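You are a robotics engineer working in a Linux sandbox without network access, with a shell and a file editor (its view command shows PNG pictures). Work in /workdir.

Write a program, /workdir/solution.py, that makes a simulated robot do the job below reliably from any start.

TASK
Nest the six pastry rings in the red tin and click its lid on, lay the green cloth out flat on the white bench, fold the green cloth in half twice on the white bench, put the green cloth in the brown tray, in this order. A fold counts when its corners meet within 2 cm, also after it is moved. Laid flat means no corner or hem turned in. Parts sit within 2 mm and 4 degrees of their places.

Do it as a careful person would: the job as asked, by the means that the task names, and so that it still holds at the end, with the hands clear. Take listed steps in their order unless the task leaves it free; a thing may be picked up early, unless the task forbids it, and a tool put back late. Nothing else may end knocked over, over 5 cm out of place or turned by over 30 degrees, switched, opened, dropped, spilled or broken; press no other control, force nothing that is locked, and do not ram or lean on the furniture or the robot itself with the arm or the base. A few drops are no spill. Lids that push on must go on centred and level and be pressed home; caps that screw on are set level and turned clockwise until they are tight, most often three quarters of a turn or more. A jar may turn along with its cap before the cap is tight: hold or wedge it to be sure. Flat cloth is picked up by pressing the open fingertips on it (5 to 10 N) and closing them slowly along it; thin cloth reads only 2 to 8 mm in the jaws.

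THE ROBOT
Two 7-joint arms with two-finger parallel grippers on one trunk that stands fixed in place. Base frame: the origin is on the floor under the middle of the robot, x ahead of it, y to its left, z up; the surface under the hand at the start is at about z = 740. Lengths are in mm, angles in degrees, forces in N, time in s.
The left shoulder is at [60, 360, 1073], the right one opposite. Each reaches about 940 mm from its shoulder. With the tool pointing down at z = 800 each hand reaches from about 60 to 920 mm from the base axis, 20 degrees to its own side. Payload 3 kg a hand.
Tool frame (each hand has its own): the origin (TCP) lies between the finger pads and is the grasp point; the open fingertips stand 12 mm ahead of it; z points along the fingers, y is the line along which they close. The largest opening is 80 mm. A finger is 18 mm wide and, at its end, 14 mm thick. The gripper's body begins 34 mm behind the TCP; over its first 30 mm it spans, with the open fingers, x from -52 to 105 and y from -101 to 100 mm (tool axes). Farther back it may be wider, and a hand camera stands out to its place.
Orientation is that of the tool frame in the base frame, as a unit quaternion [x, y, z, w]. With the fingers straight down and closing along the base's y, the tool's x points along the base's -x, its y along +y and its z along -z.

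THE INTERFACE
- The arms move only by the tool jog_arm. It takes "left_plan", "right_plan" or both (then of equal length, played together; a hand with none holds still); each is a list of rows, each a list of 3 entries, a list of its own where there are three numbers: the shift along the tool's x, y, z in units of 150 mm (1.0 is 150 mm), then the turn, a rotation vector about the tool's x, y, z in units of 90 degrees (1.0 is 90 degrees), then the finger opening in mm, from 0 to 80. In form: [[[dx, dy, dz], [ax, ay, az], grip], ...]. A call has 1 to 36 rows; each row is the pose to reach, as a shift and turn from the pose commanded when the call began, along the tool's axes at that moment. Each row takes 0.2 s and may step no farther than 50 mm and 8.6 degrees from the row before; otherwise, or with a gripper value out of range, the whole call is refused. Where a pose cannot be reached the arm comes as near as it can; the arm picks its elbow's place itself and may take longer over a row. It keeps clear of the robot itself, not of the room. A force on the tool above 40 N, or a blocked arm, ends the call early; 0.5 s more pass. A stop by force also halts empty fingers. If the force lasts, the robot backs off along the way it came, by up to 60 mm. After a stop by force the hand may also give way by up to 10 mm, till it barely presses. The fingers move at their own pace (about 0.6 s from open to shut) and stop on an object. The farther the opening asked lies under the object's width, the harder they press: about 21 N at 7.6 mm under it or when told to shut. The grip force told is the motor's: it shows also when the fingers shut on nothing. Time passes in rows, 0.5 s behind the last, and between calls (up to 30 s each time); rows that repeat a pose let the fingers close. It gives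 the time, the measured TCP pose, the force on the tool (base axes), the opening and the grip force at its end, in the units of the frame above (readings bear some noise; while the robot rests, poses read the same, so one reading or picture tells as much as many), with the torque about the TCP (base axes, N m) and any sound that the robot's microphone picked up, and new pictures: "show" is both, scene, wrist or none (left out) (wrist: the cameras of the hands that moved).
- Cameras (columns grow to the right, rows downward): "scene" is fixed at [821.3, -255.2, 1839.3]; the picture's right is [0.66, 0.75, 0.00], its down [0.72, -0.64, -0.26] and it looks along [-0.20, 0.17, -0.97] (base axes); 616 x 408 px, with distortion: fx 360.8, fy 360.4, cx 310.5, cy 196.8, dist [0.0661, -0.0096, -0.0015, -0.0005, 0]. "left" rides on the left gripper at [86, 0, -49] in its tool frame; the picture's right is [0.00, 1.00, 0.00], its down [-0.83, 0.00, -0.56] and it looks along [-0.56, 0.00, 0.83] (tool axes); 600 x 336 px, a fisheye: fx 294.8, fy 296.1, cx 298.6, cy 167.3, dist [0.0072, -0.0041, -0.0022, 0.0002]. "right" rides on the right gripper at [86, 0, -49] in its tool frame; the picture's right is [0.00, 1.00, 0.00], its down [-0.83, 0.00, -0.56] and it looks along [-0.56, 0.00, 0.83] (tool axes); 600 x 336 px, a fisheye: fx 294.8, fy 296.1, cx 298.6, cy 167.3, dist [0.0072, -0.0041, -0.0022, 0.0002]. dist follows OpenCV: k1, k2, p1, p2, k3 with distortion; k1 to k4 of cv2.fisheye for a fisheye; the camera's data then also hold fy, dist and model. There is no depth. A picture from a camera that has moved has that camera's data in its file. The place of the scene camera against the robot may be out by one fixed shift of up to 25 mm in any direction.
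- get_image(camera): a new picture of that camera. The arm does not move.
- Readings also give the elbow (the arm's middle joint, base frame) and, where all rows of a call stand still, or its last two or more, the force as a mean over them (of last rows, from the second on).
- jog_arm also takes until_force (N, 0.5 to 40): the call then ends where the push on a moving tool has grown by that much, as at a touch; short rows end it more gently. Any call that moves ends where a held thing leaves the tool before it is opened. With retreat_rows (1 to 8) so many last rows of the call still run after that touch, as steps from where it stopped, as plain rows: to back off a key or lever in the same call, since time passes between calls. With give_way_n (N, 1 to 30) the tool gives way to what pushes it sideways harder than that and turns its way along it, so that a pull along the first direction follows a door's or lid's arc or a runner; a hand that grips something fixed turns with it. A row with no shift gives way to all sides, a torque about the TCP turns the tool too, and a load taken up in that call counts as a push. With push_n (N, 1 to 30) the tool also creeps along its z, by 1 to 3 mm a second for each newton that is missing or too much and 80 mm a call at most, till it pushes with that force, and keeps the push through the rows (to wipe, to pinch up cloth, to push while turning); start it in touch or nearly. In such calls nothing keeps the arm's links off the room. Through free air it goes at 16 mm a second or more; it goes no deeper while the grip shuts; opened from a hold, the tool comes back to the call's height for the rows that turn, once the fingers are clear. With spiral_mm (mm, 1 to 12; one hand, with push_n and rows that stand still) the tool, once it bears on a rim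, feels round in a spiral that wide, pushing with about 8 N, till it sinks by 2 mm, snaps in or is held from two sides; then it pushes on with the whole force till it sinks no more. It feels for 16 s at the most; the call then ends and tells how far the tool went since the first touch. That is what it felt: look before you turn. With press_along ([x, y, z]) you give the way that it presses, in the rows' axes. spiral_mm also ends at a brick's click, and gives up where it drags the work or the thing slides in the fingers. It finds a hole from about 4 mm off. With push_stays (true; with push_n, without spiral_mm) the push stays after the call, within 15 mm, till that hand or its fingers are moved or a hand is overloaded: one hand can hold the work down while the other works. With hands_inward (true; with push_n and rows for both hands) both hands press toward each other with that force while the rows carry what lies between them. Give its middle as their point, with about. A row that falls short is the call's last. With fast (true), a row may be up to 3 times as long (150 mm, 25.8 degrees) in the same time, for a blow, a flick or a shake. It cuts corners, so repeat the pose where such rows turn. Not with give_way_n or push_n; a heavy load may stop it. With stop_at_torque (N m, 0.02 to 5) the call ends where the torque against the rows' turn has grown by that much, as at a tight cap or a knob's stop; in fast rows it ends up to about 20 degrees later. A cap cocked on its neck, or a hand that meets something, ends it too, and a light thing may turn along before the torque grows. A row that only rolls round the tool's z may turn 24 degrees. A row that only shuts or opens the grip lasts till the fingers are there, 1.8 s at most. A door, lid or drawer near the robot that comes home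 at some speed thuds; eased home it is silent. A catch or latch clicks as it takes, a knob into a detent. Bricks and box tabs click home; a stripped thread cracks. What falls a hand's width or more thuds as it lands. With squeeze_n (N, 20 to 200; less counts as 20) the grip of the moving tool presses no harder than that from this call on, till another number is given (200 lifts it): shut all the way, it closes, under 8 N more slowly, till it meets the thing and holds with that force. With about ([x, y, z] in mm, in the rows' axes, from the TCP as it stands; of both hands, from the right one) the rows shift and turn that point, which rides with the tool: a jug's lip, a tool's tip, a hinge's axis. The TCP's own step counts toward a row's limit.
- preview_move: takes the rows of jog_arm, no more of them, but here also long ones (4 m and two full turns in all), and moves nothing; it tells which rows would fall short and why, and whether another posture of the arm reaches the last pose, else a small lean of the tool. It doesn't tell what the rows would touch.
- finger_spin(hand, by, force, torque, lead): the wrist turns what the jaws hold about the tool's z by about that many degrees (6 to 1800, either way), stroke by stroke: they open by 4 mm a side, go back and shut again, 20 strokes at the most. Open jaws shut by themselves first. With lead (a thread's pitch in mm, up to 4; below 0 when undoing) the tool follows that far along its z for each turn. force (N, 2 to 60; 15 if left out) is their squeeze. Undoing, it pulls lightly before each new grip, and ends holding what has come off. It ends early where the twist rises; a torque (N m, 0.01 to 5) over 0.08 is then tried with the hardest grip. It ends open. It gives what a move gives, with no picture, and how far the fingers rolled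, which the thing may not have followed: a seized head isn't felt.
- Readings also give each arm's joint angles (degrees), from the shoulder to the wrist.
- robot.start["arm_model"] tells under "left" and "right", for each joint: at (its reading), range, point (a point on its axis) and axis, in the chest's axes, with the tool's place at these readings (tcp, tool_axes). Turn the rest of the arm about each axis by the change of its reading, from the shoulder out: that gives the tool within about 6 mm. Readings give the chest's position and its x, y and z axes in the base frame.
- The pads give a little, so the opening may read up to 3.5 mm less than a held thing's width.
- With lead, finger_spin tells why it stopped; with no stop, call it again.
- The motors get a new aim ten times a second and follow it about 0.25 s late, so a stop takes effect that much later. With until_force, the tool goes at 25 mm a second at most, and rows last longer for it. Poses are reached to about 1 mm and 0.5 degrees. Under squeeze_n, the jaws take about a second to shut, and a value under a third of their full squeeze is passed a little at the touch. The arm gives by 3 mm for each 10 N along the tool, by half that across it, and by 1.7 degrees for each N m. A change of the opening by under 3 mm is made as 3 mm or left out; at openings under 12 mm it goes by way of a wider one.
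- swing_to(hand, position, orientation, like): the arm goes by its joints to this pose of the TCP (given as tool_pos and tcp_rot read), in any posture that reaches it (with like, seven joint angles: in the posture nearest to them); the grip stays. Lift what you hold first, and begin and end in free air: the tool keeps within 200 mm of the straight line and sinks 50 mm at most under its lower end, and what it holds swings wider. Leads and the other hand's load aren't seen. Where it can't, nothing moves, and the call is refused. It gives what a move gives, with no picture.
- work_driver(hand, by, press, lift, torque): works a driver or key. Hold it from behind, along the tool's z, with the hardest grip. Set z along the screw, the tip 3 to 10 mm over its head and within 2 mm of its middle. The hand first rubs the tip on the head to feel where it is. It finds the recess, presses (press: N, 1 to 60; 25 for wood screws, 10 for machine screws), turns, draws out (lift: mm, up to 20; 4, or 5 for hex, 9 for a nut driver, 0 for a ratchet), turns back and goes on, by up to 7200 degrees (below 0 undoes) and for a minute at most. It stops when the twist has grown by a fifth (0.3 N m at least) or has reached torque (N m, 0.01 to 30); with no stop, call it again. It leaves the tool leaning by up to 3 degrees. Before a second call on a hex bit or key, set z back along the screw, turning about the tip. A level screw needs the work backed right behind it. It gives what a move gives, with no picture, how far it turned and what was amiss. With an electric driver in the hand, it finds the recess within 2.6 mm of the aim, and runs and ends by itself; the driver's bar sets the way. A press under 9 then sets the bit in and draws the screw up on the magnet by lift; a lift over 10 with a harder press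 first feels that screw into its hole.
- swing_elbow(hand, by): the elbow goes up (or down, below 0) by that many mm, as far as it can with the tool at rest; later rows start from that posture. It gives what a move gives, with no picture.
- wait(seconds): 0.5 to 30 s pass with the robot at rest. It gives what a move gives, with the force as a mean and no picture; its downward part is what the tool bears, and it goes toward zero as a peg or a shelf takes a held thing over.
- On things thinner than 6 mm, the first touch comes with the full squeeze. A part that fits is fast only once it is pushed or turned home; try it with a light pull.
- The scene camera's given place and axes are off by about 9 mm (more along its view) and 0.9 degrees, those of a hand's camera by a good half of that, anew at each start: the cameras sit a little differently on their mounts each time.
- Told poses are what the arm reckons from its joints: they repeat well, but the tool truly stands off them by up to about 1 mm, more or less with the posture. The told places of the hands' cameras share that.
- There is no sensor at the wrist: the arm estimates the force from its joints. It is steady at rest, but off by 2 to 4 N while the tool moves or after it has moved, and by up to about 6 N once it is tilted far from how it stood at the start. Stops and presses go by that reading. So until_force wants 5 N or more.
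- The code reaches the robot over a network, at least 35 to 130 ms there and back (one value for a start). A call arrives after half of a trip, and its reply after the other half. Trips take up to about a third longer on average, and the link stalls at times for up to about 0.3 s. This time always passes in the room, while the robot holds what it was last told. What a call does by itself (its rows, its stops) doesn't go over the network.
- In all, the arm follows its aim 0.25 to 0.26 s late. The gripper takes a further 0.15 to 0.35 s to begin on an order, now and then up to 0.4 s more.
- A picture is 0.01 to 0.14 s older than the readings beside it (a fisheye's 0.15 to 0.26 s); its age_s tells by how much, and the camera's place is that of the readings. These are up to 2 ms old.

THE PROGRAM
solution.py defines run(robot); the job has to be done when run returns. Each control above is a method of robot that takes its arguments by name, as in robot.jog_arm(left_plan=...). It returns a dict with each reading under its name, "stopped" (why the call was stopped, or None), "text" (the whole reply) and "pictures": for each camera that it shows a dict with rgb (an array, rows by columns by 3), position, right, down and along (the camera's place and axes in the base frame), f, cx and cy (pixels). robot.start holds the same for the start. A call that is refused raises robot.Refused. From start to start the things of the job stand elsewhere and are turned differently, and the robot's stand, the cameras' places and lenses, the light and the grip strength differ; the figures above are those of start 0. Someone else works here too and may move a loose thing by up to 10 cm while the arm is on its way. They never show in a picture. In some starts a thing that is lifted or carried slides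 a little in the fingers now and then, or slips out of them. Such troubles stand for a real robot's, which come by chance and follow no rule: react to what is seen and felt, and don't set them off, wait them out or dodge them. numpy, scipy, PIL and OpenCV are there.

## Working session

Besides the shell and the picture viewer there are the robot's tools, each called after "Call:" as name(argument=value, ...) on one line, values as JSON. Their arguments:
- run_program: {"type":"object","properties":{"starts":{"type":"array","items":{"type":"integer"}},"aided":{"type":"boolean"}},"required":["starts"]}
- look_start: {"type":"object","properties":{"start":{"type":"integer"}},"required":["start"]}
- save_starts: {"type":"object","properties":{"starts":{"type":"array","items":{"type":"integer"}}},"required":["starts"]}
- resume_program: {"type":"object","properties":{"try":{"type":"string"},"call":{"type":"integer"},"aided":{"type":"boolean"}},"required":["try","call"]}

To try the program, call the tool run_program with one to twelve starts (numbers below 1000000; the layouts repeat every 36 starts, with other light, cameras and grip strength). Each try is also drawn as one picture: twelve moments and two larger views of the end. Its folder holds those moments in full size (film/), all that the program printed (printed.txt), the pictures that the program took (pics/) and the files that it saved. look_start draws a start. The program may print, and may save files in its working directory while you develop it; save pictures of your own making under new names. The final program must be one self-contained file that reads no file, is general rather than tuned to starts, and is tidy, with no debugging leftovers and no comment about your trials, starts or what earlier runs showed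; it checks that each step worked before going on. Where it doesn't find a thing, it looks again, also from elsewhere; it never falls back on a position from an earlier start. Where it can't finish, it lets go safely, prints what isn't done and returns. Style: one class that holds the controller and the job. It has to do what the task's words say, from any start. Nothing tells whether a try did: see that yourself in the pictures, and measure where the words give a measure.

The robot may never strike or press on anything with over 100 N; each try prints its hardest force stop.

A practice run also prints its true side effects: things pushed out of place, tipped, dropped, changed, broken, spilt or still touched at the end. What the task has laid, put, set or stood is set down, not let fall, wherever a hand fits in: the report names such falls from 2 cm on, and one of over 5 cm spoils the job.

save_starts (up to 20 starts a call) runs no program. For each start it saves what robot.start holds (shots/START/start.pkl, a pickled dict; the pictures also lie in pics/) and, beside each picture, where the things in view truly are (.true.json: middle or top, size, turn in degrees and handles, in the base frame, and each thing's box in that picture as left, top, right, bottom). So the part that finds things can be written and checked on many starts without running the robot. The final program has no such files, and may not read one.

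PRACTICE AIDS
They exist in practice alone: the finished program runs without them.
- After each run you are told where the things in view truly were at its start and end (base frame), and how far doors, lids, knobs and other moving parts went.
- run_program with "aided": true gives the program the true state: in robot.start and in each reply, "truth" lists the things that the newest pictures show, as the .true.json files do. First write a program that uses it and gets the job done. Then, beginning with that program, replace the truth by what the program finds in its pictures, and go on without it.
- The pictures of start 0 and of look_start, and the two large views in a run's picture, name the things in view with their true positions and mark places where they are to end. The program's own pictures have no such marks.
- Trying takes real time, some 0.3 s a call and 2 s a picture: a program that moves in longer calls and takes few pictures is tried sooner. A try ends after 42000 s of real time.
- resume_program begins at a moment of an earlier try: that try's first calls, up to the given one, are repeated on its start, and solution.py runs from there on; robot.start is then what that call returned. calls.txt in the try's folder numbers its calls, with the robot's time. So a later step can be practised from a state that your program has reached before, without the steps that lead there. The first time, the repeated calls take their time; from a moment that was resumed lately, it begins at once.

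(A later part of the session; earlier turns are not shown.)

```bash
cd /workdir && cat build.sh && cat src/70_fold.py && cat src/80_job.py src/90_run.py
```

```text
#!/bin/bash
cd /workdir
if [ -n "$1" ]; then cat src/[1-8]*.py dev/dev.py "$@" > solution.py; else cat src/*.py > solution.py; fi
python3 -m py_compile solution.py && date

    # ------------------------------------------------------------ folding and stowing the cloth

    def hem_poses(self, fold, tips, forward, inside=22.0, height=0.0):
        """Poses that close square to a hem, so far on from its corners and so far inside them.

        They lean as the reach calls for, and high above the bench they keep the wrists apart.
        """
        def best(hand):
            xy = tips[hand] + forward * fold.onward + inside * inward(fold.line, hand, 90)
            poses = [turned(pose_at(xy, PRESS_Z + height, fold.line - 90 - SIDE[hand] * 90, tilt), direction(180),
                            SIDE[hand] * np.clip(height / 5 - 16, 0, 15)) for tilt in (-8, 0, 8, 16, -16, 24, 30)]
            return max(poses, key=lambda pose: min(6, self.slack(hand, pose),
                                                   self.slack(hand, shifted(pose, 30 * fold.onward))))

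        return {hand: best(hand) for hand in HANDS}

    def plan_fold(self, points, number):
        """The corners that are taken for a fold, and those onto which they go; None if out of reach.

        The first fold goes to the left, and its hem is drawn nearer as the cloth is lifted.
        The second fold goes toward the robot.
        """
        line, way = (90.0, -1) if number else (180.0, 1)
        taken, base = (side_corners(points, line, side) for side in (way, -way))
        onward = unit(sum(base[hand] - taken[hand] for hand in HANDS))
        hem_y = HEM_Y - 0.5 * max(0, (taken[RIGHT][0] + base[RIGHT][0]) / 2 - 785)
        fold = SimpleNamespace(
            number=number, line=line + wrap(heading(way * onward) + 90 - line), way=way, onward=onward,
            points=points, taken=taken, base=base, drawn=0 if number else max(0, base[RIGHT][1] - hem_y))
        stations = self.hem_poses(fold, taken, RIDGE), self.hem_poses(fold, base, -fold.drawn - 95)
        return fold if all(self.is_free(pose[:2]) and self.slack(hand, pose) > 3
                           for poses in stations for hand, pose in poses.items()) else None

    def can_fold(self, points):
        """Whether both folds of the flat cloth are within reach."""
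        fold = self.plan_fold(points, 0)
        if fold is None:
            return False
        depths = (fold.base[RIGHT] - points) @ fold.onward
        return self.plan_fold(points + np.outer(depths / 2 - fold.drawn, fold.onward) + [10, 0], 1) is not None

    def inspect(self, points, side, expected=None, hand=LEFT, floor=BENCH_Z):
        """Looks closely at the cloth's near (1) or far (-1) left corner; gives stacks of tips that it may well have."""
        tip, skew = side_corners(points, 90.0, side)[LEFT], wrap(fit_rectangle(points).axis, 90)
        yaw, corners = skew - 90 + 45 * side, []
        self.park(OTHER[hand])
        self.grip[hand] = 80.0
        for turn, slope in ((80, 0.55), (180, 0.35), (-80, 0.55)):
            pose = pose_at(tip + slope * CLOSE * direction(yaw + turn), floor + CLOSE, yaw, 27)
            pose = self.lean(hand, shifted(pose, -tool_axes(pose) @ CAMERA))
            with suppress(Failed):
                shot = self.look_from(hand, pose, pose[2])
                shot.eye = shot.eye - (floor - BENCH_Z) * UP
                corners.append(corner_near(shot, tip, direction(yaw), 35, extent=112))
        if len(corners) < 2:
            raise Failed("a corner of the cloth is not where it should be")
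        expected = np.array([[*tip, BENCH_Z]]) if expected is None else expected
        moved = np.r_[tip - apex(expected[:, :2], direction(yaw)), 0.0]
        halves, onward = HALVES[len(expected)], direction(skew + (180 if len(expected) > 2 else 90))
        behind = tip - (halves[0] + 15) * onward + np.outer(range(20, 60, 4), np.sqrt(2) * direction(yaw) + onward)
        means = np.median(nearest(points, behind) @ onward) + np.array(halves)
        return likely_stacks(corners, expected + moved * (np.linalg.norm(moved) > 25), onward, means)

    def check_corners(self, stacks, rigour, neat=True):
        """Gives the chance that the corners meet; the more time is left to try again, the greater it has to be."""
        chance = neat * min(np.mean(breadth_of(stack) < MEETING) for stack in stacks)
        if chance < rigour * np.interp(self.time_left(), (200, 700, 2000, 6000), (0, 0.3, 0.58, 0.74)):
            raise Failed("the corners of the cloth do not meet")
        return chance

    def follow(self, fold, shots, stacks):
        """The stacks of tips that are to be taken, shifted to where pictures show them."""
        shifts = {}
        for hand, shot in shots.items():
            with suppress(Failed):
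                way = inward(fold.line, hand, 90 - 45 * fold.way)
                shifts[hand] = drift(corner_near(shot, apex(stacks[hand][:, :2], way), way, 25), stacks[hand])
        if not shifts:
            raise Failed("the corners of the cloth are not where they should be")
        return {hand: stacks[hand] + shifts.get(hand, sum(shifts.values())) for hand in HANDS}

    def dragged(self, fold, base):
        """The tips at the cloth's lying end, shifted to where lifting the other end has dragged them."""
        points, cut = self.cloth_outline([self.shoot(hand) for hand in HANDS])
        if points is None or np.sum(~cut) < 100:
            raise Failed("the cloth does not lie as it should")
        shifts = slid(np.array([base[hand][0, :2] for hand in HANDS]), fold.points, points[~cut], fold.onward)
        return {hand: base[hand] + np.r_[shift, 0.0] for hand, shift in zip(HANDS, shifts)}

    def fold_over(self, fold, taken, base):
        """Pinches up a ridge along one hem, turns that half over like a page, and irons the hem open.

        It is given the stacks of tips for each hand, and gives those that should result.  The first fold's
        upper layer is set a little toward the robot, as it will take the shorter way round the second fold.
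        """
        def poses(short, height, inside=-1):
            """The hands' poses, as far apart as they are, when the hem would come so far short of its goal."""
            goals = {hand: base[hand].mean(axis=0)[:2] for hand in HANDS}
            shift = np.mean([goals[hand] - starts[hand] for hand in watching], axis=0) + aside
            places = {hand: held[hand] + shift for hand in HANDS}
            places = {hand: xy + ((goals[hand] - xy) @ fold.onward - flaps[hand]) * fold.onward
                      for hand, xy in places.items()}
            return self.hem_poses(fold, places, -short, inside, height)

        def carry(steps, drawn=0.0):
            stations = [poses(short + drawn, height) for short, height in steps]
            return any(self.move({hand: [station[hand] for station in path] for hand in HANDS}, speed=80, dwell=3)
                       for path in (stations, stations[-1:]))

        number = fold.number
        watching, aside = HANDS[:2 - number], (0 if number else 5.5) * direction(fold.line)
        shots = self.hover(self.hem_poses(fold, fold.taken, RIDGE), fold.points, RIDGE_OPENING)
        taken = self.follow(fold, shots, taken)
        tips = {hand: apex(taken[hand][:, :2], inward(fold.line, hand, 90 - 45 * fold.way)) for hand in HANDS}
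        self.pinch(self.hem_poses(fold, tips, RIDGE), dict.fromkeys(HANDS, fold.onward))
        held = {hand: self.pose(hand)[:2] for hand in HANDS}
        starts = {hand: taken[hand].mean(axis=0)[:2] for hand in HANDS}
        flaps = {hand: (held[hand] - starts[hand]) @ fold.onward + CURL for hand in HANDS}
        self.check_hold(HANDS, carry(HANGS[number], fold.drawn) or number > 0)
        if not number:
            base = self.dragged(fold, base)
        carry(LANDINGS[number][:-1])
        self.check_hold(HANDS, carry(LANDINGS[number][-1:]))
        self.fingers(HANDS, 15, 30, 40, 40)
        self.lift_hands(HANDS, 50)
        for behind in (50, 5):
            self.iron(poses(behind, 0, 4), fold.onward)
        self.move({hand: [self.lean(hand, shifted(self.pose(hand), [0, SIDE[hand] * 110, 60]))] for hand in HANDS})
        self.cloth = sum(base.values()).mean(axis=0)[:2] / 2 - (BREADTH if number else LENGTH) / 4 * fold.onward
        return {hand: stacked(base[hand], taken[hand], fold.onward, aside, CREEPS[number]) for hand in watching}

    def halve(self, points, number, near, far):
        """Makes the first or the second fold, given the stacks of tips on the cloth's left; gives those to expect."""
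        fold = self.plan_fold(points, number)
        if fold is None:
            raise Failed("the cloth is out of reach")
        taken, base = ({hand: np.array([[*tips[hand], BENCH_Z + 4 + 4 * number]]) for hand in HANDS}
                       for tips in (fold.taken, fold.base))
        if number:
            return self.fold_over(fold, {**taken, LEFT: far}, {**base, LEFT: near})
        return self.fold_over(fold, taken, {LEFT: near, RIGHT: far})

    def fold_twice(self, points):
        """Folds the flat cloth twice; gives its outline and the stacks of tips that it may well have."""
        stacks = [self.inspect(points, side) for side in (1, -1)]
        for number, rigour in enumerate((0.6, 1.0)):
            expected = self.halve(points, number, *(stack.mean(axis=0) for stack in stacks))
            points = self.see_cloth()
            stacks = [self.inspect(points, SIDE[hand], tips) for hand, tips in expected.items()]
            self.check_corners(stacks, rigour, lies_folded(points, number + 1))
        return points, stacks[0]

    def fold_cloth(self):
        """Spreads the cloth and folds it twice, anew if a fold turns out badly."""
        for afresh in cycle((False, False, True)):
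            points = self.spread(afresh)
            with suppress(Failed):
                return self.fold_twice(points)
            self.put_down()

    def scoop(self, tip, line):
        """One right finger pins the folded cloth near its closed corner; the other pushes the crease against it."""
        back, opening = direction(line + 90), 46.0

        def over(tip):
            return pose_at(tip + (SCOOP_PIN[0] - opening / 2) * back + SCOOP_PIN[1] * direction(line), PRESS_Z, line)

        self.grip[RIGHT] = opening
        shot = self.look_from(RIGHT, self.lean(RIGHT, raised(over(tip), 840)))
        tip = corner_near(shot, tip, inward(line, RIGHT, 135), 30, BENCH_Z + 8).tip
        self.touch_down({RIGHT: turned(over(tip), across(back), -4)})
        self.rub({RIGHT: 0.0}, {RIGHT: back}, -12)
        self.check_hold([RIGHT], not self.state["stopped"])

    def draw_in(self, points):
        """Takes the folded cloth at its closed corner, where all layers hang together, and draws it into the tray."""
        self.scoop(*far_right_corner(points))
        start = self.pose(RIGHT)[:2]
        end = self.tray.middle + closed_corner(self.tray.axis)
        for steps in (((0.03, 70), (0.4, 70)), ((0.7, 66), (0.9, 40), (1.0, 15))):
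            path = [self.lean(RIGHT, pose_at(start + share * (end - start), PRESS_Z + height, self.tray.axis))
                    for share, height in steps]
            self.check_hold([RIGHT], self.go(RIGHT, *path, speed=70))
        self.cloth = self.tray.middle

    def free_right_hand(self):
        self.fingers([RIGHT], 14, 26, 26)
        self.go(RIGHT, shifted(self.pose(RIGHT), np.r_[10 * direction(self.tray.axis - 90), 8]), speed=40)
        self.lift_hands([RIGHT])

    def stow(self, points):
        """Sets the tray corner to corner with the folded cloth and draws that into it; gives its outline there."""
        for _ in range(5):
            middle, line = fit_rectangle(points).middle, far_right_corner(points)[1]
            if max(depth_in(self.tray.corners, xy) for xy in points) < 0:
                self.slide_tray(middle + 3.4 * closed_corner(line), line)
                points = self.see_cloth()
            with suppress(Failed):
                self.draw_in(points)
            self.free_right_hand()
            points = self.see_cloth(330, TRAY_FLOOR_Z + 5)
            if not measures(fit_rectangle(points, snap=0), LENGTH / 2 - 9, BREADTH / 2, 30):
                break
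            if min(depth_in(self.tray.corners, xy) for xy in points) > 3:
                return points
        raise Failed("the cloth does not come to lie neatly in the tray")

    def cloth_to_tray(self):
        """Folds the cloth and puts it in the tray; begins again if it comes undone on the way."""
        while True:
            points, stack = self.fold_cloth()
            with suppress(Failed):
                points = self.stow(points)
                with suppress(Failed):
                    stack = self.inspect(points, 1, stack.mean(axis=0), RIGHT, TRAY_FLOOR_Z)
                if self.check_corners([stack], 0.45) < 0.3:
                    print("Not done well: the corners of the folded cloth seem to lie over 2 cm apart.")
                return
            self.slide_tray(*self.tray_home)

    # ------------------------------------------------------------ the job

    def let_go(self):
        """Sets down whatever the hands hold."""
        for hand in HANDS:
            self.put_aside(hand)
        if self.work is not None:
            self.put_down()

    def do(self):
        """Does the job, puts the tray and the tin back, and prints what is not done."""
        steps = (("nesting the rings and closing the tin", self.fill_tin),
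                 ("making room for the cloth", self.make_room),
                 ("folding the cloth and putting it in the tray", self.cloth_to_tray),
                 ("putting the tray back", lambda: self.slide_tray(*self.tray_home)),
                 ("putting the tin back", lambda: self.slide_tin(self.tin_home)))
        for name, step in steps:
            try:
                step()
            except Failed as failure:
                print(f"Not done: {name}, because {failure}.")
                with suppress(Failed):
                    self.let_go()
                if self.tray_home is None:
                    print("Not done: folding the cloth and putting it in the tray.")
                    break
        for hand in HANDS:
            with suppress(Failed):
                self.park(hand)


def run(robot):
    Job(robot).do()
```

```bash
cd /workdir && cat src/10_head.py src/60_cloth.py; cat dev/cd.py dev/u0.py
```

```text
"""Nest the pastry rings, close the tin, then spread, fold and stow the cloth.

Lengths are in mm and angles in degrees, in the robot's base frame.  A pose is
[x, y, z, yaw, tilt, roll]: all angles zero is the tool pointing down with its
camera on the robot's side, and a positive tilt raises the camera's side.
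"""
import time
from collections import namedtuple
from contextlib import suppress
from itertools import combinations, cycle
from types import SimpleNamespace

import cv2
import numpy as np
from scipy.ndimage import gaussian_filter1d, minimum_filter1d
from scipy.optimize import least_squares
from scipy.spatial.transform import Rotation

LEFT, RIGHT = "left", "right"
HANDS = (LEFT, RIGHT)
SIDE = {LEFT: 1, RIGHT: -1}
OTHER = {LEFT: RIGHT, RIGHT: LEFT}
DOWN = np.diag([-1.0, 1.0, -1.0])
UP = np.array([0.0, 0.0, 1.0])
REST = {hand: np.array([400.0, SIDE[hand] * 470.0, 1060.0, 0.0, 0.0, 0.0]) for hand in HANDS}

BENCH_Z = 740.0
TIP = 12.0                  # fingertips ahead of the TCP
FINGER = 14.0               # the thickness of a fingertip
CAMERA = np.array([86.0, 0.0, -49.0])       # a hand's camera, in its tool frame
TILTS = (0, 10, 19, 27)     # a leaning hand reaches farther
TIN_FLOOR = 3.0
LID_SEAT = 10.0             # the closed lid's lower edge above the bench
KNOB_TOP = 49.0
KNOB = 22.0
PATIENCE = 9000.0           # s by the robot's clock, after which no new attempt at the cloth is begun
REAL_PATIENCE = 36000.0     # the same in real time
DEEPEST = 555.0             # how far beyond the bench's near edge a hand stays clear of the wall
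SAFE_Z = 880.0              # a hand at this height clears all that lies on the bench

LENGTH, BREADTH = 490.0, 350.0      # of the cloth
DIAGONAL = float(np.hypot(LENGTH, BREADTH))
PRESS_Z = BENCH_Z + TIP     # the TCP when the fingertips touch the bench
CORNER_GRIPS = ((34.0, 46.0), (42.0, 60.0), (56.0, 76.0))   # distances from a corner's tip, and openings
CORNER_DEPTH, CORNER_OPENING = CORNER_GRIPS[0]
RUN_UP = 95.0               # how far the hands go while the end of a hanging cloth lands
LEAST_GAP = 1.3             # between fingers that hold cloth
RIDGE, RIDGE_OPENING = 52.5, 74.0   # a ridge for a fold is pinched up so far from the hem, with this opening
CURL = 4.5                  # what the cloth's curl below the fingers adds when it is ironed open
CREEPS = ((0, -2), (2, -1, 12, -1))     # for each fold, how far onward of its aim each layer ends, lowest first
# For each number of layers, how far the tips of each hem lie from the opposite side, the outer hem first.
HALVES = {1: (486.0,), 2: (242.5,), 4: (173.5, 177.0)}
MEETING = 20.0              # how far apart the corners of a fold may lie
CLOSE = 150.0               # the camera's height for a close look at a corner
HEM_Y = 128.0               # where the open end of the halved cloth is to lie
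# For each fold, how far short of their end and how high the hands go to hang one half up, and to lay it down.
HANGS = (((175, 246), (165, 150)), ((125, 70), (40, 150), (100, 92)))
LANDINGS = (((108, 118), (48, 58), (14, 24), (0, 14)), ((85, 62), (42, 44), (6, 24), (0, 20)))
SCOOP_PIN = (28.0, 30.0)    # where the folded cloth is pinned, from its far side and from its right side
TRAY = (320.0, 250.0)
TRAY_FLOOR_Z, TRAY_RIM_Z = BENCH_Z + 4, BENCH_Z + 30

CELL = 2.0                  # maps of the bench: rows along x, columns along y
MAP_ORIGIN = np.array([150.0, -760.0])
MAP_SHAPE = (460, 720)
FINE = 0.5                  # the grid on which a corner of the cloth is studied

# Hue range and least saturation of each colour, after white balance.
COLOURS = {
    "teal": (168, 205, 0.25), "pink": (322, 352, 0.22), "orange": (11, 29, 0.42),
    "yellow": (33, 58, 0.30), "green": (90, 142, 0.17), "purple": (238, 300, 0.17),
    "red": (349, 372, 0.26), "brown": (0, 34, 0.19), "cloth": (115, 182, 0.14),
}
# Colour, radius and height of the round things; for the tin, of its red band.
ROUND = {
    "teal": ("teal", 11.4, 30.0), "pink": ("pink", 14.8, 30.0),
    "orange": ("orange", 18.3, 30.0), "yellow": ("yellow", 21.8, 30.0),
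    "green": ("green", 25.3, 30.0), "purple": ("purple", 28.8, 30.0),
    "lid": ("red", 36.4, 28.4), "tin": ("red", 36.1, 10.3),
}
RINGS = ("teal", "pink", "orange", "yellow", "green", "purple")

# Both hands at once: their middle, the heading of the line from the right hand to the left,
# their distance, how far each is turned toward the other, and how far both lean about the line.
Pair = namedtuple("Pair", "x y z line span left_toe right_toe pitch", defaults=(90.0, 90.0, 0.0))


class Failed(Exception):
    """A step of the job could not be done."""


# ---------------------------------------------------------------- geometry

def unit(v):
    v = np.asarray(v, float)
    return v / np.maximum(np.linalg.norm(v, axis=-1, keepdims=True), 1e-9)


def heading(v):
    return float(np.degrees(np.arctan2(v[1], v[0])))


def direction(angle):
    return np.array([np.cos(np.radians(angle)), np.sin(np.radians(angle))])


def across(v):
    """The plane vector v turned a quarter turn to the left."""
    return np.array([-v[1], v[0]])


def wrap(angle, period=360.0):
    return (angle + period / 2) % period - period / 2


def pose_at(xy, z, yaw=0.0, tilt=0.0, roll=0.0):
    return np.array([xy[0], xy[1], z, yaw, tilt, roll], float)


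def raised(pose, z):
    return np.r_[pose[:2], z, pose[3:]]


def shifted(pose, by):
    return pose + np.r_[by, np.zeros(6 - len(by))]


def tool_axes(pose):
    """The tool's axes in the base frame, as columns."""
    (sa, sb, sc), (ca, cb, cc) = np.sin(np.radians(pose[3:])), np.cos(np.radians(pose[3:]))
    return np.array([[ca * cb, ca * sb * sc - sa * cc, ca * sb * cc + sa * sc],
                     [sa * cb, sa * sb * sc + ca * cc, sa * sb * cc - ca * sc],
                     [-sb, cb * sc, cb * cc]]) @ DOWN


def turned(pose, pivot, angle):
    """A pose leaned by an angle about a level axis through its TCP."""
    turn = Rotation.from_rotvec(np.r_[pivot, 0.0] * angle, degrees=True).as_matrix()
    yaw, tilt, roll = Rotation.from_matrix(turn @ tool_axes(pose) @ DOWN).as_euler("ZYX", degrees=True)
    return np.r_[pose[:3], pose[3] + wrap(yaw - pose[3]), tilt, roll]


def underside(pose):
    """The height of the lowest corner of the gripper's body."""
    body = np.array([[x, y, -34.0] for x in (-52, 105) for y in (-100, 100)])
    return pose[2] + (body @ tool_axes(pose)[2]).min()


# ---------------------------------------------------------------- pictures

def lens_angle(shot, theta):
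    k, t2 = shot.dist, theta * theta
    return theta * (1 + t2 * (k[0] + t2 * (k[1] + t2 * (k[2] + t2 * k[3]))))


def project(shot, points):
    """Pixels at which a hand camera sees points."""
    local = (np.asarray(points, float) - shot.eye) @ shot.axes.T
    radial = np.maximum(np.hypot(local[..., 0], local[..., 1]), 1e-9)
    scale = lens_angle(shot, np.minimum(np.arctan2(radial, local[..., 2]), 1.6)) / radial
    return local[..., :2] * scale[..., None] * shot.focal + shot.centre


def unproject(shot, pixels, z):
    """Where the rays through pixels meet the level z."""
    plane = (np.asarray(pixels, float) - shot.centre) / shot.focal
    seen = np.maximum(np.linalg.norm(plane, axis=-1), 1e-9)
    theta = seen
    for _ in range(4):
        theta = theta + seen - lens_angle(shot, theta)
    rays = np.concatenate([plane * (np.sin(theta) / seen)[..., None],
                           np.cos(theta)[..., None]], axis=-1) @ shot.axes
    return shot.eye + rays * ((z - shot.eye[2]) / np.minimum(rays[..., 2:], -1e-3))


def sample(image, pixels, outside=0.0):
    """An image's values at pixels, interpolated."""
    flat = np.asarray(pixels, np.float32).reshape(-1, 2)
    rows = np.resize(flat, (-(-len(flat) // 512), 512, 2))
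    values = cv2.remap(image, rows, None, cv2.INTER_LINEAR,
                       borderMode=cv2.BORDER_CONSTANT, borderValue=outside)
    return values.ravel()[:len(flat)].reshape(np.shape(pixels)[:-1])


def blurred(image, sigma):
    return cv2.GaussianBlur(image, (0, 0), sigma)


def correct_mount(shot, offset):
    """Applies a calibration: the mount's shift and turn, and how far blur moves an edge."""
    shot.eye = shot.told_eye + offset[:3] @ shot.told_axes
    shot.axes = Rotation.from_rotvec(offset[3:6], degrees=True).as_matrix() @ shot.told_axes
    shot.fringe = offset[6]


def bench_tint(rgb):
    """The colour cast of a picture that shows mostly bench."""
    pixels = rgb[20:240:4, 60:-60:4].reshape(-1, 3).astype(np.float32) + 1
    pixels = pixels[pixels.mean(axis=1) > np.percentile(pixels.mean(axis=1), 55)]
    return np.median(pixels / pixels.mean(axis=1, keepdims=True), axis=0)


def make_shot(picture, hand, pose, gap, tint, offset):
    """A hand camera's picture, white-balanced, with its geometry and blind spots."""
    rgb = blurred(picture["rgb"].astype(np.float32), 0.7) / tint
    hsv = cv2.cvtColor((rgb / 255).astype(np.float32), cv2.COLOR_RGB2HSV)
    light = (picture["rgb"] / (255 * tint)).astype(np.float32) ** 2.2
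    shot = SimpleNamespace(
        purity=blurred(np.ptp(light, axis=2), 0.7) * 400,
        hand=hand, pose=pose, hue=hsv[..., 0], saturation=hsv[..., 1],
        chroma=np.ptp(rgb, axis=2).astype(np.float32), grey=rgb.mean(axis=2).astype(np.float32),
        told_eye=np.array(picture["position"], float),
        told_axes=np.array([picture["right"], picture["down"], picture["along"]], float),
        focal=np.array([picture["f"], picture["fy"]]), dist=picture["dist"],
        centre=np.array([picture["cx"], picture["cy"]]), masks={}, lookups={})
    correct_mount(shot, offset)
    blind = np.zeros(shot.hue.shape, np.uint8)
    for side in (-1, 1):
        finger = np.array([[x, side * (gap / 2 + y), z] for x in (-11, 11)
                           for y, z in ((0, 13), (15, 13), (0, -14), (20, -6), (42, -34))])
        hull = cv2.convexHull(project(shot, pose[:3] + finger @ tool_axes(pose).T).astype(np.int32))
        cv2.fillConvexPoly(blind, hull, 1)
    blind = cv2.dilate(blind, np.ones((3, 3), np.uint8), iterations=5 if offset.any() else 16)
    rows, columns = np.indices(blind.shape)
    blind[np.hypot(columns - shot.centre[0], rows - shot.centre[1]) > 305] = 1
    shot.visible = (1 - blind).astype(np.float32)
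    return shot


def colour_mask(shot, colour):
    if colour not in shot.masks:
        low, high, saturation = COLOURS[colour]
        if colour in RINGS and shot.eye[2] > BENCH_Z + 200:     # from afar, thin walls look paler
            saturation *= 0.6
        mask = ((shot.hue - low) % 360 < high - low) & (shot.saturation > saturation)
        shot.masks[colour] = (mask & (shot.chroma > 5)).astype(np.float32)
    return shot.masks[colour]


def to_cells(xy):
    """Map pixels (column, row) of places on the bench."""
    return ((np.asarray(xy)[..., :2] - MAP_ORIGIN) / CELL)[..., ::-1]


def to_bench(cells):
    return np.asarray(cells, float)[..., ::-1] * CELL + MAP_ORIGIN


def map_of(shot, image, z=BENCH_Z + 2):
    """An image of a shot, laid out on the bench's map."""
    if z not in shot.lookups:
        xy = to_bench(np.indices(MAP_SHAPE)[::-1].transpose(1, 2, 0))
        shot.lookups[z] = project(shot, np.dstack([xy, np.full(MAP_SHAPE, z)])).astype(np.float32)
    return cv2.remap(image, shot.lookups[z], None, cv2.INTER_LINEAR)


def disc(size):
    return cv2.getStructuringElement(cv2.MORPH_ELLIPSE, (size, size))


# ---------------------------------------------------------------- round things

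def label(name):
    return name + " ring" if name in RINGS else name


def width(name):
    """How wide a thing is where it is held."""
    return KNOB if name == "lid" else 2 * ROUND[name][1]


def hold_height(name):
    """The TCP above the foot of a held thing."""
    return 47.0 if name == "lid" else 32.0


def close_views(grasp):
    """Poses above a grasp, to either side, from which the camera sees the thing's wall well."""
    axes = tool_axes(grasp)
    behind = np.linalg.norm((axes @ CAMERA)[:2])
    aside = np.sqrt(max(0.0, (84 + 1.2 * grasp[4]) ** 2 - behind ** 2))
    return [shifted(grasp, side * axes[:, 1] + 48 * UP) for side in {-aside, aside}]


def sight(shot, point):
    """The level direction in which a camera sees a point."""
    return unit((point - shot.eye) * [1, 1, 0])


def cross_bearings(shots, readings, point=None):
    """A vector, and the error along the line of sight that its readings in several shots share."""
    sights = [sight(shot, readings[0] if point is None else point) for shot in shots]
    terms = np.vstack([np.c_[np.eye(3), along] for along in sights])
    solution = np.linalg.lstsq(terms, np.ravel(readings), rcond=None)[0]
    return np.r_[solution[:2], readings[0][2]], solution[3]


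def outline(shot, name, foot, axis=UP):
    """Points on a round thing's silhouette, from its foot, and their normals in the picture."""
    _, radius, height = ROUND[name]
    first = unit(np.cross(axis, [0.3, 1.0, 0.7]))
    angles = np.linspace(0, 2 * np.pi, 64, endpoint=False)[:, None]
    radial = np.cos(angles) * first + np.sin(angles) * np.cross(axis, first)
    view = shot.eye - foot
    along = view @ axis
    facing = radial @ view > radius
    on_foot = facing if along > 0 else ~facing
    on_top = ~facing if along > height else facing
    if 0 < along <= height:
        on_foot = on_top = facing
    if name == "tin":
        on_top = np.zeros_like(facing)
    nested = name in RINGS and abs(foot[2] - BENCH_Z - TIN_FLOOR) < 1e-6
    if nested:                              # the tin hides the lower part of the wall
        on_foot = np.zeros_like(facing)
    points = [radial[on_foot] * radius, radial[on_top] * radius + axis * height]
    tangents = [np.cross(axis, radial[on_foot]), np.cross(axis, radial[on_top])]
    level = view - along * axis
    if np.linalg.norm(level) > radius + 1:
        cosine = radius / np.linalg.norm(level)
        steps = np.arange(17.5 if nested else 2.5, height - 1, 3.0)[:, None]
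        for side in (-1, 1):
            edge = cosine * unit(level) + side * np.sqrt(1 - cosine ** 2) * np.cross(axis, unit(level))
            points.append(edge * radius + steps * axis)
            tangents.append(np.tile(axis, (len(steps), 1)))
    points, tangents = np.vstack(points), np.vstack(tangents)
    pixels = project(shot, foot + points)
    normals = unit(project(shot, foot + points + 0.2 * tangents) - pixels)[:, ::-1] * [1, -1]
    outward = pixels - project(shot, foot + axis * height / 2)
    return points, normals * np.sign((normals * outward).sum(axis=1))[:, None]


def find_edges(shot, name, foot, axis=UP, reach=4.0):
    """Pairs a thing's silhouette with the edges of its colour in the picture."""
    points, normals = outline(shot, name, foot, axis)
    if len(points) < 8:
        return SimpleNamespace(points=points[:0], normals=normals[:0], pixels=normals[:0], seen=0)
    pixels = project(shot, foot + points)
    steps = np.arange(-reach - 3, reach + 3.1, 0.5)
< truncated lines 340-754 >
...iddle))[:3]
        spots += [SimpleNamespace(tip=xy - [CORNER_DEPTH, 0], inward=direction(0))
                  for xy in (middle, *(points[::40] + middle) / 2) if depth_in(points, xy) > 20]
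        options = [(hand, spot) for spot in spots for hand in [RIGHT if spot.tip[1] < 40 else LEFT]
                   if self.can_pinch(hand, spot)]
        if not options:
            raise Failed("the cloth is out of reach")
        hand, spot = options[attempt % len(options)]
        self.park(OTHER[hand])
        self.pinch_corner(hand, spot, clear=860)

    def hand_over(self, hand):
        """Both hands hold the cloth; the other one lets go, close by this one."""
        other, here = OTHER[hand], self.pose(hand)
        beside = pose_at(here[:2] - [0, SIDE[hand] * 300], here[2] + 90, self.pose(other)[3])
        self.go(other, self.lean(other, beside))
        self.fingers([other], 20, 40, 40)
        self.lift_hands([other])

    def lay_by_diagonal(self, at_corner):
        """From the hold of one hand, finds two opposite corners and lays the cloth down folded between them."""
        end = Pair(min(self.work[0] - 150, self.near_edge + DEEPEST - 400), self.work[1] + 40, 0.0, 90.0, DIAGONAL - 37)
        for turn in range(int(at_corner), 5):
            hand = OTHER[self.holding()[0]]
            self.take_tail(hand)
            if turn:
                span = self.stretch(ahead(end, 190, BENCH_Z + 380))
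                if span > end.span - 28 - 5.5 * turn ** 2:
                    self.lay(end._replace(span=span), -1, 305)
                    return self.smooth_corners(2)
            self.hand_over(hand)
            self.check_hold([hand])
        raise Failed("the cloth is tangled")

    def landing(self, edge, over):
        """How the cloth is laid by a long edge: where the hands end, which way they go, and how much of it hangs."""
        toe, way, hang = 90 + 45 * edge.way, -edge.way if over else edge.way, BREADTH - 42
        x = self.work[0] + way * (BREADTH / 2 - (55 if over else 36))
        x = min(x, self.near_edge + DEEPEST - (hang + RUN_UP if way < 0 else 30))
        y = max(self.work[1], min(75, self.places["tin"][1] - LENGTH / 2 - 145))
        line = np.interp(self.work[0] - self.near_edge, (190, 220), (91, 88))
        return Pair(x, y, 0.0, line, LENGTH - 58, toe, toe), way, hang

    def can_take(self, edge):
        """Whether both hands can pinch an edge, and then lay the cloth by it."""
        end, way, hang = self.landing(edge, False)
        first = self.pair_poses(ahead(end, -way * (hang + RUN_UP - 30), BENCH_Z + hang))
        return abs(wrap(edge.line - end.line, 180)) < 58 and all(
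            self.can_pinch(hand, edge.corners[hand]) and self.slack(hand, self.lean(hand, first[hand])) > 0
            for hand in HANDS)

    def upper_edge(self, points):
        """Of a cloth folded along its diagonal, the long edge whose hem is seen to run on over the other layer."""
        edges = crossing_edges(points)
        if not edges:
            return None
        spot = edges[0].notch + 30 * np.mean([edge.onward for edge in edges], axis=0)
        hand = RIGHT if spot[1] < 60 else LEFT
        self.park(OTHER[hand])
        shots = [self.look_from(hand, self.view_pose(hand, spot, 170, yaw)) for yaw in (0, -SIDE[hand] * 165)]
        seams = [sum(seam_contrast(shot, edge.notch + 10 * edge.onward, edge.onward) for shot in shots)
                 for edge in edges]
        edge = edges[np.argmax(seams)]
        return edge if (len(edges) > 1 or seams[0] > 0.06) and self.can_take(edge) else None

    def choose_edge(self, points, lays):
        """The long edge to take next, or None, and whether to turn the cloth over by it.

        Corners straighten while they hang free, so the edges are taken by turns.  A corner that
        lands turned in and stays so lies under the cloth, and can be opened once that is turned
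        over.  A hem that was turned in at both holds stays so, and calls for a fresh start.
        """
        share = area(points) / (LENGTH * BREADTH)
        if share < 0.64:
            return (self.upper_edge(points) if share > 0.38 and len(lays) < 2 else None), False
        if len(lays) > 6 or sum(lay.span < LENGTH - 72 for lay in lays[-2:]) == 2:
            return None, False
        edges = [edge for edge in long_edges(points) if self.can_take(edge)]
        if not lays:
            return min(edges, default=None, key=lambda edge: edge.flaw), False
        over = not lays[-1].over and any(lays[-1].way * (corner.tip - points.mean(axis=0))[0] < 0
                                         for corner in turned_corners(points, 11))
        return max(edges, default=None, key=lambda edge: (edge.way == lays[-1].way) == over), over

    def lay_by_edge(self, edge, points, over):
        """Hangs the cloth from the corners of an edge and lays it out, the same side up or turned over."""
        self.hover({hand: self.corner_pose(hand, edge.corners[hand]) for hand in HANDS}, points, CORNER_OPENING)
        for hand in sorted(HANDS, key=lambda hand: edge.corners[hand].flaw):
            self.pinch_corner(hand, edge.corners[hand])
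            self.go(hand, shifted(self.pose(hand), 5 * UP))
        self.lift_hands(HANDS, 90)
        end, way, hang = self.landing(edge, over)
        middle = ahead(end, -way * (hang / 2 + 50), BENCH_Z + hang + 80)
        self.carry_cloth(self.as_held(middle)._replace(x=self.work[0], y=self.work[1], z=BENCH_Z + 280, line=edge.line))
        span = self.stretch(middle)
        self.lay(end._replace(span=span), way, hang)
        if over:
            self.fingers(HANDS, 15, 30, 40, 40)
            self.lift_hands(HANDS)
        else:
            self.smooth_corners(1)
        return SimpleNamespace(way=way, over=over, span=span)

    def open_corner(self, corner):
        """Irons a corner outward, which opens it if it lies turned in on top."""
        hand = RIGHT if corner.tip[1] < self.cloth[1] else LEFT
        self.park(OTHER[hand])
        for inside in (2 * corner.size + 30, max(2 * corner.size - 12, 42))[int(corner.size < 12):]:
            xy = corner.tip - inside * corner.way
            pose = max((self.pinch_pose(hand, xy, heading(corner.way) + turn) for turn in (90, -90)), key=lambda pose: (
                min(self.slack(hand, shifted(pose, 40 * corner.way)), 10), -abs(pose[3] - self.pose(hand)[3])))
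            if self.slack(hand, shifted(pose, 40 * corner.way)) > 0 and self.is_free(xy + 40 * corner.way):
                self.travel(hand, raised(pose, PRESS_Z + 48), z=PRESS_Z + 48)
                self.iron({hand: pose}, corner.way)

    def time_left(self):
        """For how long, by the robot's clock, new attempts at the cloth may still be begun."""
        clock = self.state["clock"]
        return min(PATIENCE, REAL_PATIENCE * clock / (time.monotonic() - self.began)) - clock

    def spread(self, afresh):
        """Works on the cloth, if afresh in any case, until it lies flat along the bench; gives its outline."""
        lays, ironed, mishaps = [], False, 0
        while self.time_left() > 0:
            try:
                at_corner = len(self.holding()) == 1
                if not at_corner:
                    points = self.see_cloth()
                    if turned_corners(points, 6) and not ironed:
                        ironed = True
                        for corner in turned_corners(points, 6):
                            self.open_corner(corner)
                        continue
                    if (lays or not afresh) and lies_flat(points) and self.can_fold(points):
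                        return points
                    edge, over = self.choose_edge(points, lays) if mishaps % 4 < 3 else (None, False)
                    if edge is not None:
                        lays, ironed = lays + [self.lay_by_edge(edge, points, over)], False
                        continue
                    self.take_anywhere(points, mishaps)
                lays, ironed = [], False
                self.lay_by_diagonal(at_corner)
                mishaps = 0
            except Failed:
                mishaps += 1
                if len(self.holding()) != 1 or mishaps % 3 == 0:
                    self.put_down()
        raise Failed("no time is left to lay the cloth flat again")
def own(s):
    c=s.T.get('cloth')
    if not c: return ''
    o=np.array(c['own_corners']); d=np.linalg.norm(o[:,None]-o,axis=2); n=np.sort(d,axis=1)
    return f"own {[[int(round(v)) for v in p] for p in o]} nn {n[:,1].max():.0f} all {d.max():.0f} open {c['lies_open']} top {c['top_z']:.0f}".replace(', ',',')
def mapimg(s,shot,points=None):
    rgb=pickle.load(open(f'p{shot.n:03d}_{shot.hand}.pkl','rb'))[0]['rgb']
    im=map_of(shot,np.ascontiguousarray(rgb[...,::-1]))
    if points is not None:
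        for c in find_corners(points): cv2.circle(im,tuple(int(v) for v in to_cells(c.tip)),4,(0,255,255),1)
    for p in (s.T.get('cloth') or {}).get('own_corners',[]): cv2.drawMarker(im,tuple(int(v) for v in to_cells(p)),(0,0,255),cv2.MARKER_CROSS,5,1)
    cv2.imwrite(f'm{shot.n:03d}.jpg',im[:400,130:650][::-1,::-1])
_shoot=Dev.shoot
def shoot(s,hand):
    s.last=_shoot(s,hand); return s.last
Dev.shoot=shoot
def rs(r): return f"mid {r.middle} ax {r.axis:.0f} L {r.lengths} B {r.breadths} rough {r.rough:.0f} blunt {r.blunt:.0f}"
def see_show(s,a,r):
    r=r[0]
    mapimg(s,s.last,r)
    if r is None: return 'none'
    return f"area {area(r)/1e3:.0f} "+' '.join(f"({c.tip[0]:.0f},{c.tip[1]:.0f} a{c.angle:.0f} b{c.blunt:.0f})" for c in find_corners(r))+'\n      '+rs(fit_rectangle(r))+'\n      '+own(s)
traced('cloth_outline',see_show)
def G(s): return f"gaps {s.gap(LEFT)} {s.gap(RIGHT)}"
def F(s,h): return np.array(s.state[h+'_contact_force'])
_jog=Dev.jog
def jog(s,plans,**o):
    _jog(s,plans,**o)
    if 'push_n' in o and 'press_along' not in o and list(plans.values())[0][-1][2]==0: s.log('pinch',*[f"{x} {s.pose(x)} Fz {F(s,x)[2]:.0f} gap {s.gap(x)}" for x in plans])
Dev.jog=jog
traced('stretch',lambda s,a,r:f"{r:.0f} {G(s)} F {F(s,LEFT)} {F(s,RIGHT)}")
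traced('trail',lambda s,a,r:f"{a[1]:.0f} gap {s.gap(a[0])}")
traced('lay',lambda s,a,r:f"{G(s)} {s.pose(LEFT)} {s.pose(RIGHT)}")
traced('slide_tin',lambda s,a,r:f"{s.places['tin']}")
traced('find_tray',lambda s,a,r:rs(s.tray)+f" true {s.T.get('brown tray',{}).get('centre')}")
traced('make_room',lambda s,a,r:f"work {s.work} near {s.near_edge:.0f} left {s.left_edge:.0f}")
traced('choose_edge',lambda s,a,r:'none' if r[0] is None else f"{r[0].corners[LEFT].tip} {r[0].corners[RIGHT].tip} way {r[0].way} flaw {r[0].flaw:.0f} {'OVER' if r[1] else ''}")
traced('open_corner',lambda s,a,r:f'{a[0].tip} {a[0].size:.0f}')
for _n in ('put_down','lay_by_diagonal','lay_by_edge','take_anywhere','fold_over','stow','slide_tray','spread'): traced(_n)
_seam=seam_contrast
def seam_contrast(shot,start,along):
    r=_seam(shot,start,along); log(f'   seam p{shot.n} {start} {heading(along):.0f} {r:.3f}'); return r
MOUNTS={27:([4.58,-3.06,6.69,.52,-.66,.04,.32],[-2.85,-2.75,8.06,-.21,.23,-.01,.33]),11:([.93,1.96,-12.39,-.07,.4,-.62,.09],[4.05,3.38,.16,-.43,.86,.04,.12])}
def resumed(robot,st=None,mount=None):
    s=Dev(robot); s.scene()
    s.mount={h:np.array(m,float) for h,m in zip(HANDS,mount or MOUNTS[st])}
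    for h in HANDS: s.grip[h]=80. if s.gap(h)>12 else 0.
    b=s.T['white bench']['top']; s.near_edge=b[0]-340; s.left_edge=b[1]+610
    t=s.T.get('tin') or s.T['lid']; s.places={'tin':np.r_[t['centre'][:2],BENCH_Z]}; s.places['lid']=s.places['tin']; s.nested=[*RINGS,'lid']
    c=np.array(s.T['brown tray']['centre'][:2] if 'brown tray' in s.T else s.T['shift tray']['top'][:2]); s.tray_home=(np.array([b[0]-140,b[1]-400.]),0.)
    s.tray=SimpleNamespace(middle=c,axis=0.,corners=c+np.array([[-160,-125],[160,-125],[160,125],[-160,125.]]))
    s.work=np.array([max(s.near_edge+190,600),max(b[1]+30,0)],float); s.tin_home=np.array([s.near_edge+200,b[1]+250.]); s.cloth=np.array(s.T['cloth']['centre'][:2])
    return s
_carry=Job.move_pair
def move_pair(s,*a,**k):
    r=_carry(s,*a,**k)
    if getattr(s,'verbose',0): s.scene(); s.log('  carry',np.array(a[-1][:5]),G(s),own(s))
    return r
Job.move_pair=move_pair
def J(s): return ' '.join(str([int(q) for q in s.state[h+'_joint angles']]).replace(' ','') for h in HANDS)
_init=Dev.__init__
def init(s,robot): _init(s,robot); Dev.me=s; s.stroke=8.; s.peel=12.; s.k1=(29.,54.); s.scoop_pitch=11.
Dev.__init__=init
def rel(s,line):
    o=oc(s); f=direction(line-90); l=direction(line); d=np.linalg.norm(o[:,None]-o,axis=2)
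    return f"(v,u,z) {[[round((q-o[0])[:2]@f),round((q-o[0])[:2]@l),round(q[2])] for q in o]} nn {np.sort(d,axis=1)[:,1].max():.0f} all {d.max():.0f}".replace(', ',',')
def side_views(s,xy,yaws,hand=LEFT):
    s.grip[hand]=80.
    for yaw in yaws:
        p=pose_at(np.array(xy)-25*direction(yaw),795,yaw); s.look_from(hand,p,z=800)
def oc(s): s.scene(); return np.array(s.T['cloth']['own_corners'])
def dbg(s):
    if getattr(s,'verbose',0): s.scene(); s.log('  at',s.pose(LEFT),s.pose(RIGHT),G(s),own(s))
    if getattr(s,'verbose',0)>1 and s.pose(LEFT)[2]<800: s.shoot(LEFT); s.shoot(RIGHT)
Job.dbg=dbg
_pinch=Job.pinch
def pinch(s,poses,ways=None):
    _pinch(s,poses,ways); s.dbg()
Job.pinch=pinch
def spread_rows(s,hand,openings,pitches,now_pitch,fw,pin):
    here=s.pose(hand); g0=max(s.gap(hand),4); out=[]
    for g,p in zip(openings,pitches):
        q=shifted(turned(here,across(fw),p-now_pitch),pin*fw*(max(g,4)-g0)/2)
        r=s.rows(hand,[q])[0]; r[2]=float(g); out.append(r)
    return out

_see=Job.see_cloth
def see_cloth(s,*a,**k):
    if s.state['clock']>getattr(s,'limit',1500): raise RuntimeError('dev time limit')
    return _see(s,*a,**k)
Job.see_cloth=see_cloth
MOUNTS[10]=[[-2.2, -0.43, -7.26, 0.24, -0.1, -0.14, 0.26], [3.31, -0.51, 7.36, 0.13, 0.21, -0.07, 0.35]]
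def shake(s,hands,offsets):
    s.jog({h:s.rows(h,[shifted(s.pose(h),np.array(o,float)) for o in offsets]) for h in hands},fast=True)

_td=Job.touch_down
def touch_down(s,poses):
    _td(s,poses); s.log('touch',*[f"{h} z {s.pose(h)[2]:.1f} Fz {F(s,h)[2]:.0f}" for h in poses])
Job.touch_down=touch_down

REAL_PATIENCE=12600.
_j0=Dev.jog
def jog(s,plans,**o):
    if time.time()-s.t0>16000: raise RuntimeError("out of real time")
    _j0(s,plans,**o)
Dev.jog=jog
def I(v): return str(np.round(v).astype(int).tolist()).replace(' ','')
traced('inspect',lambda s,a,r:f"MARK {a[1]} est {np.median(breadth_of(r)):.0f} P {np.mean(breadth_of(r)<20):.2f} {I(r.mean(axis=0))}")
traced('check_corners',lambda s,a,r:f"MARK {r:.2f} left {s.time_left():.0f}")
for _n in ('nest_ring','close_tin','find_again','scoop','draw_in','fold_twice'): traced(_n)
_lf=lies_folded
def lies_folded(p,n):
    r=_lf(p,n); log('   lies_folded',n,r,rs(fit_rectangle(p,snap=0))); return r
def run(robot):
    s=Dev(robot)
    try: s.do()
    except Exception: s.log(traceback.format_exc()); raise
    finally: s.log('END real',int(time.time()-s.t0),int(time.monotonic()-s.began))
```

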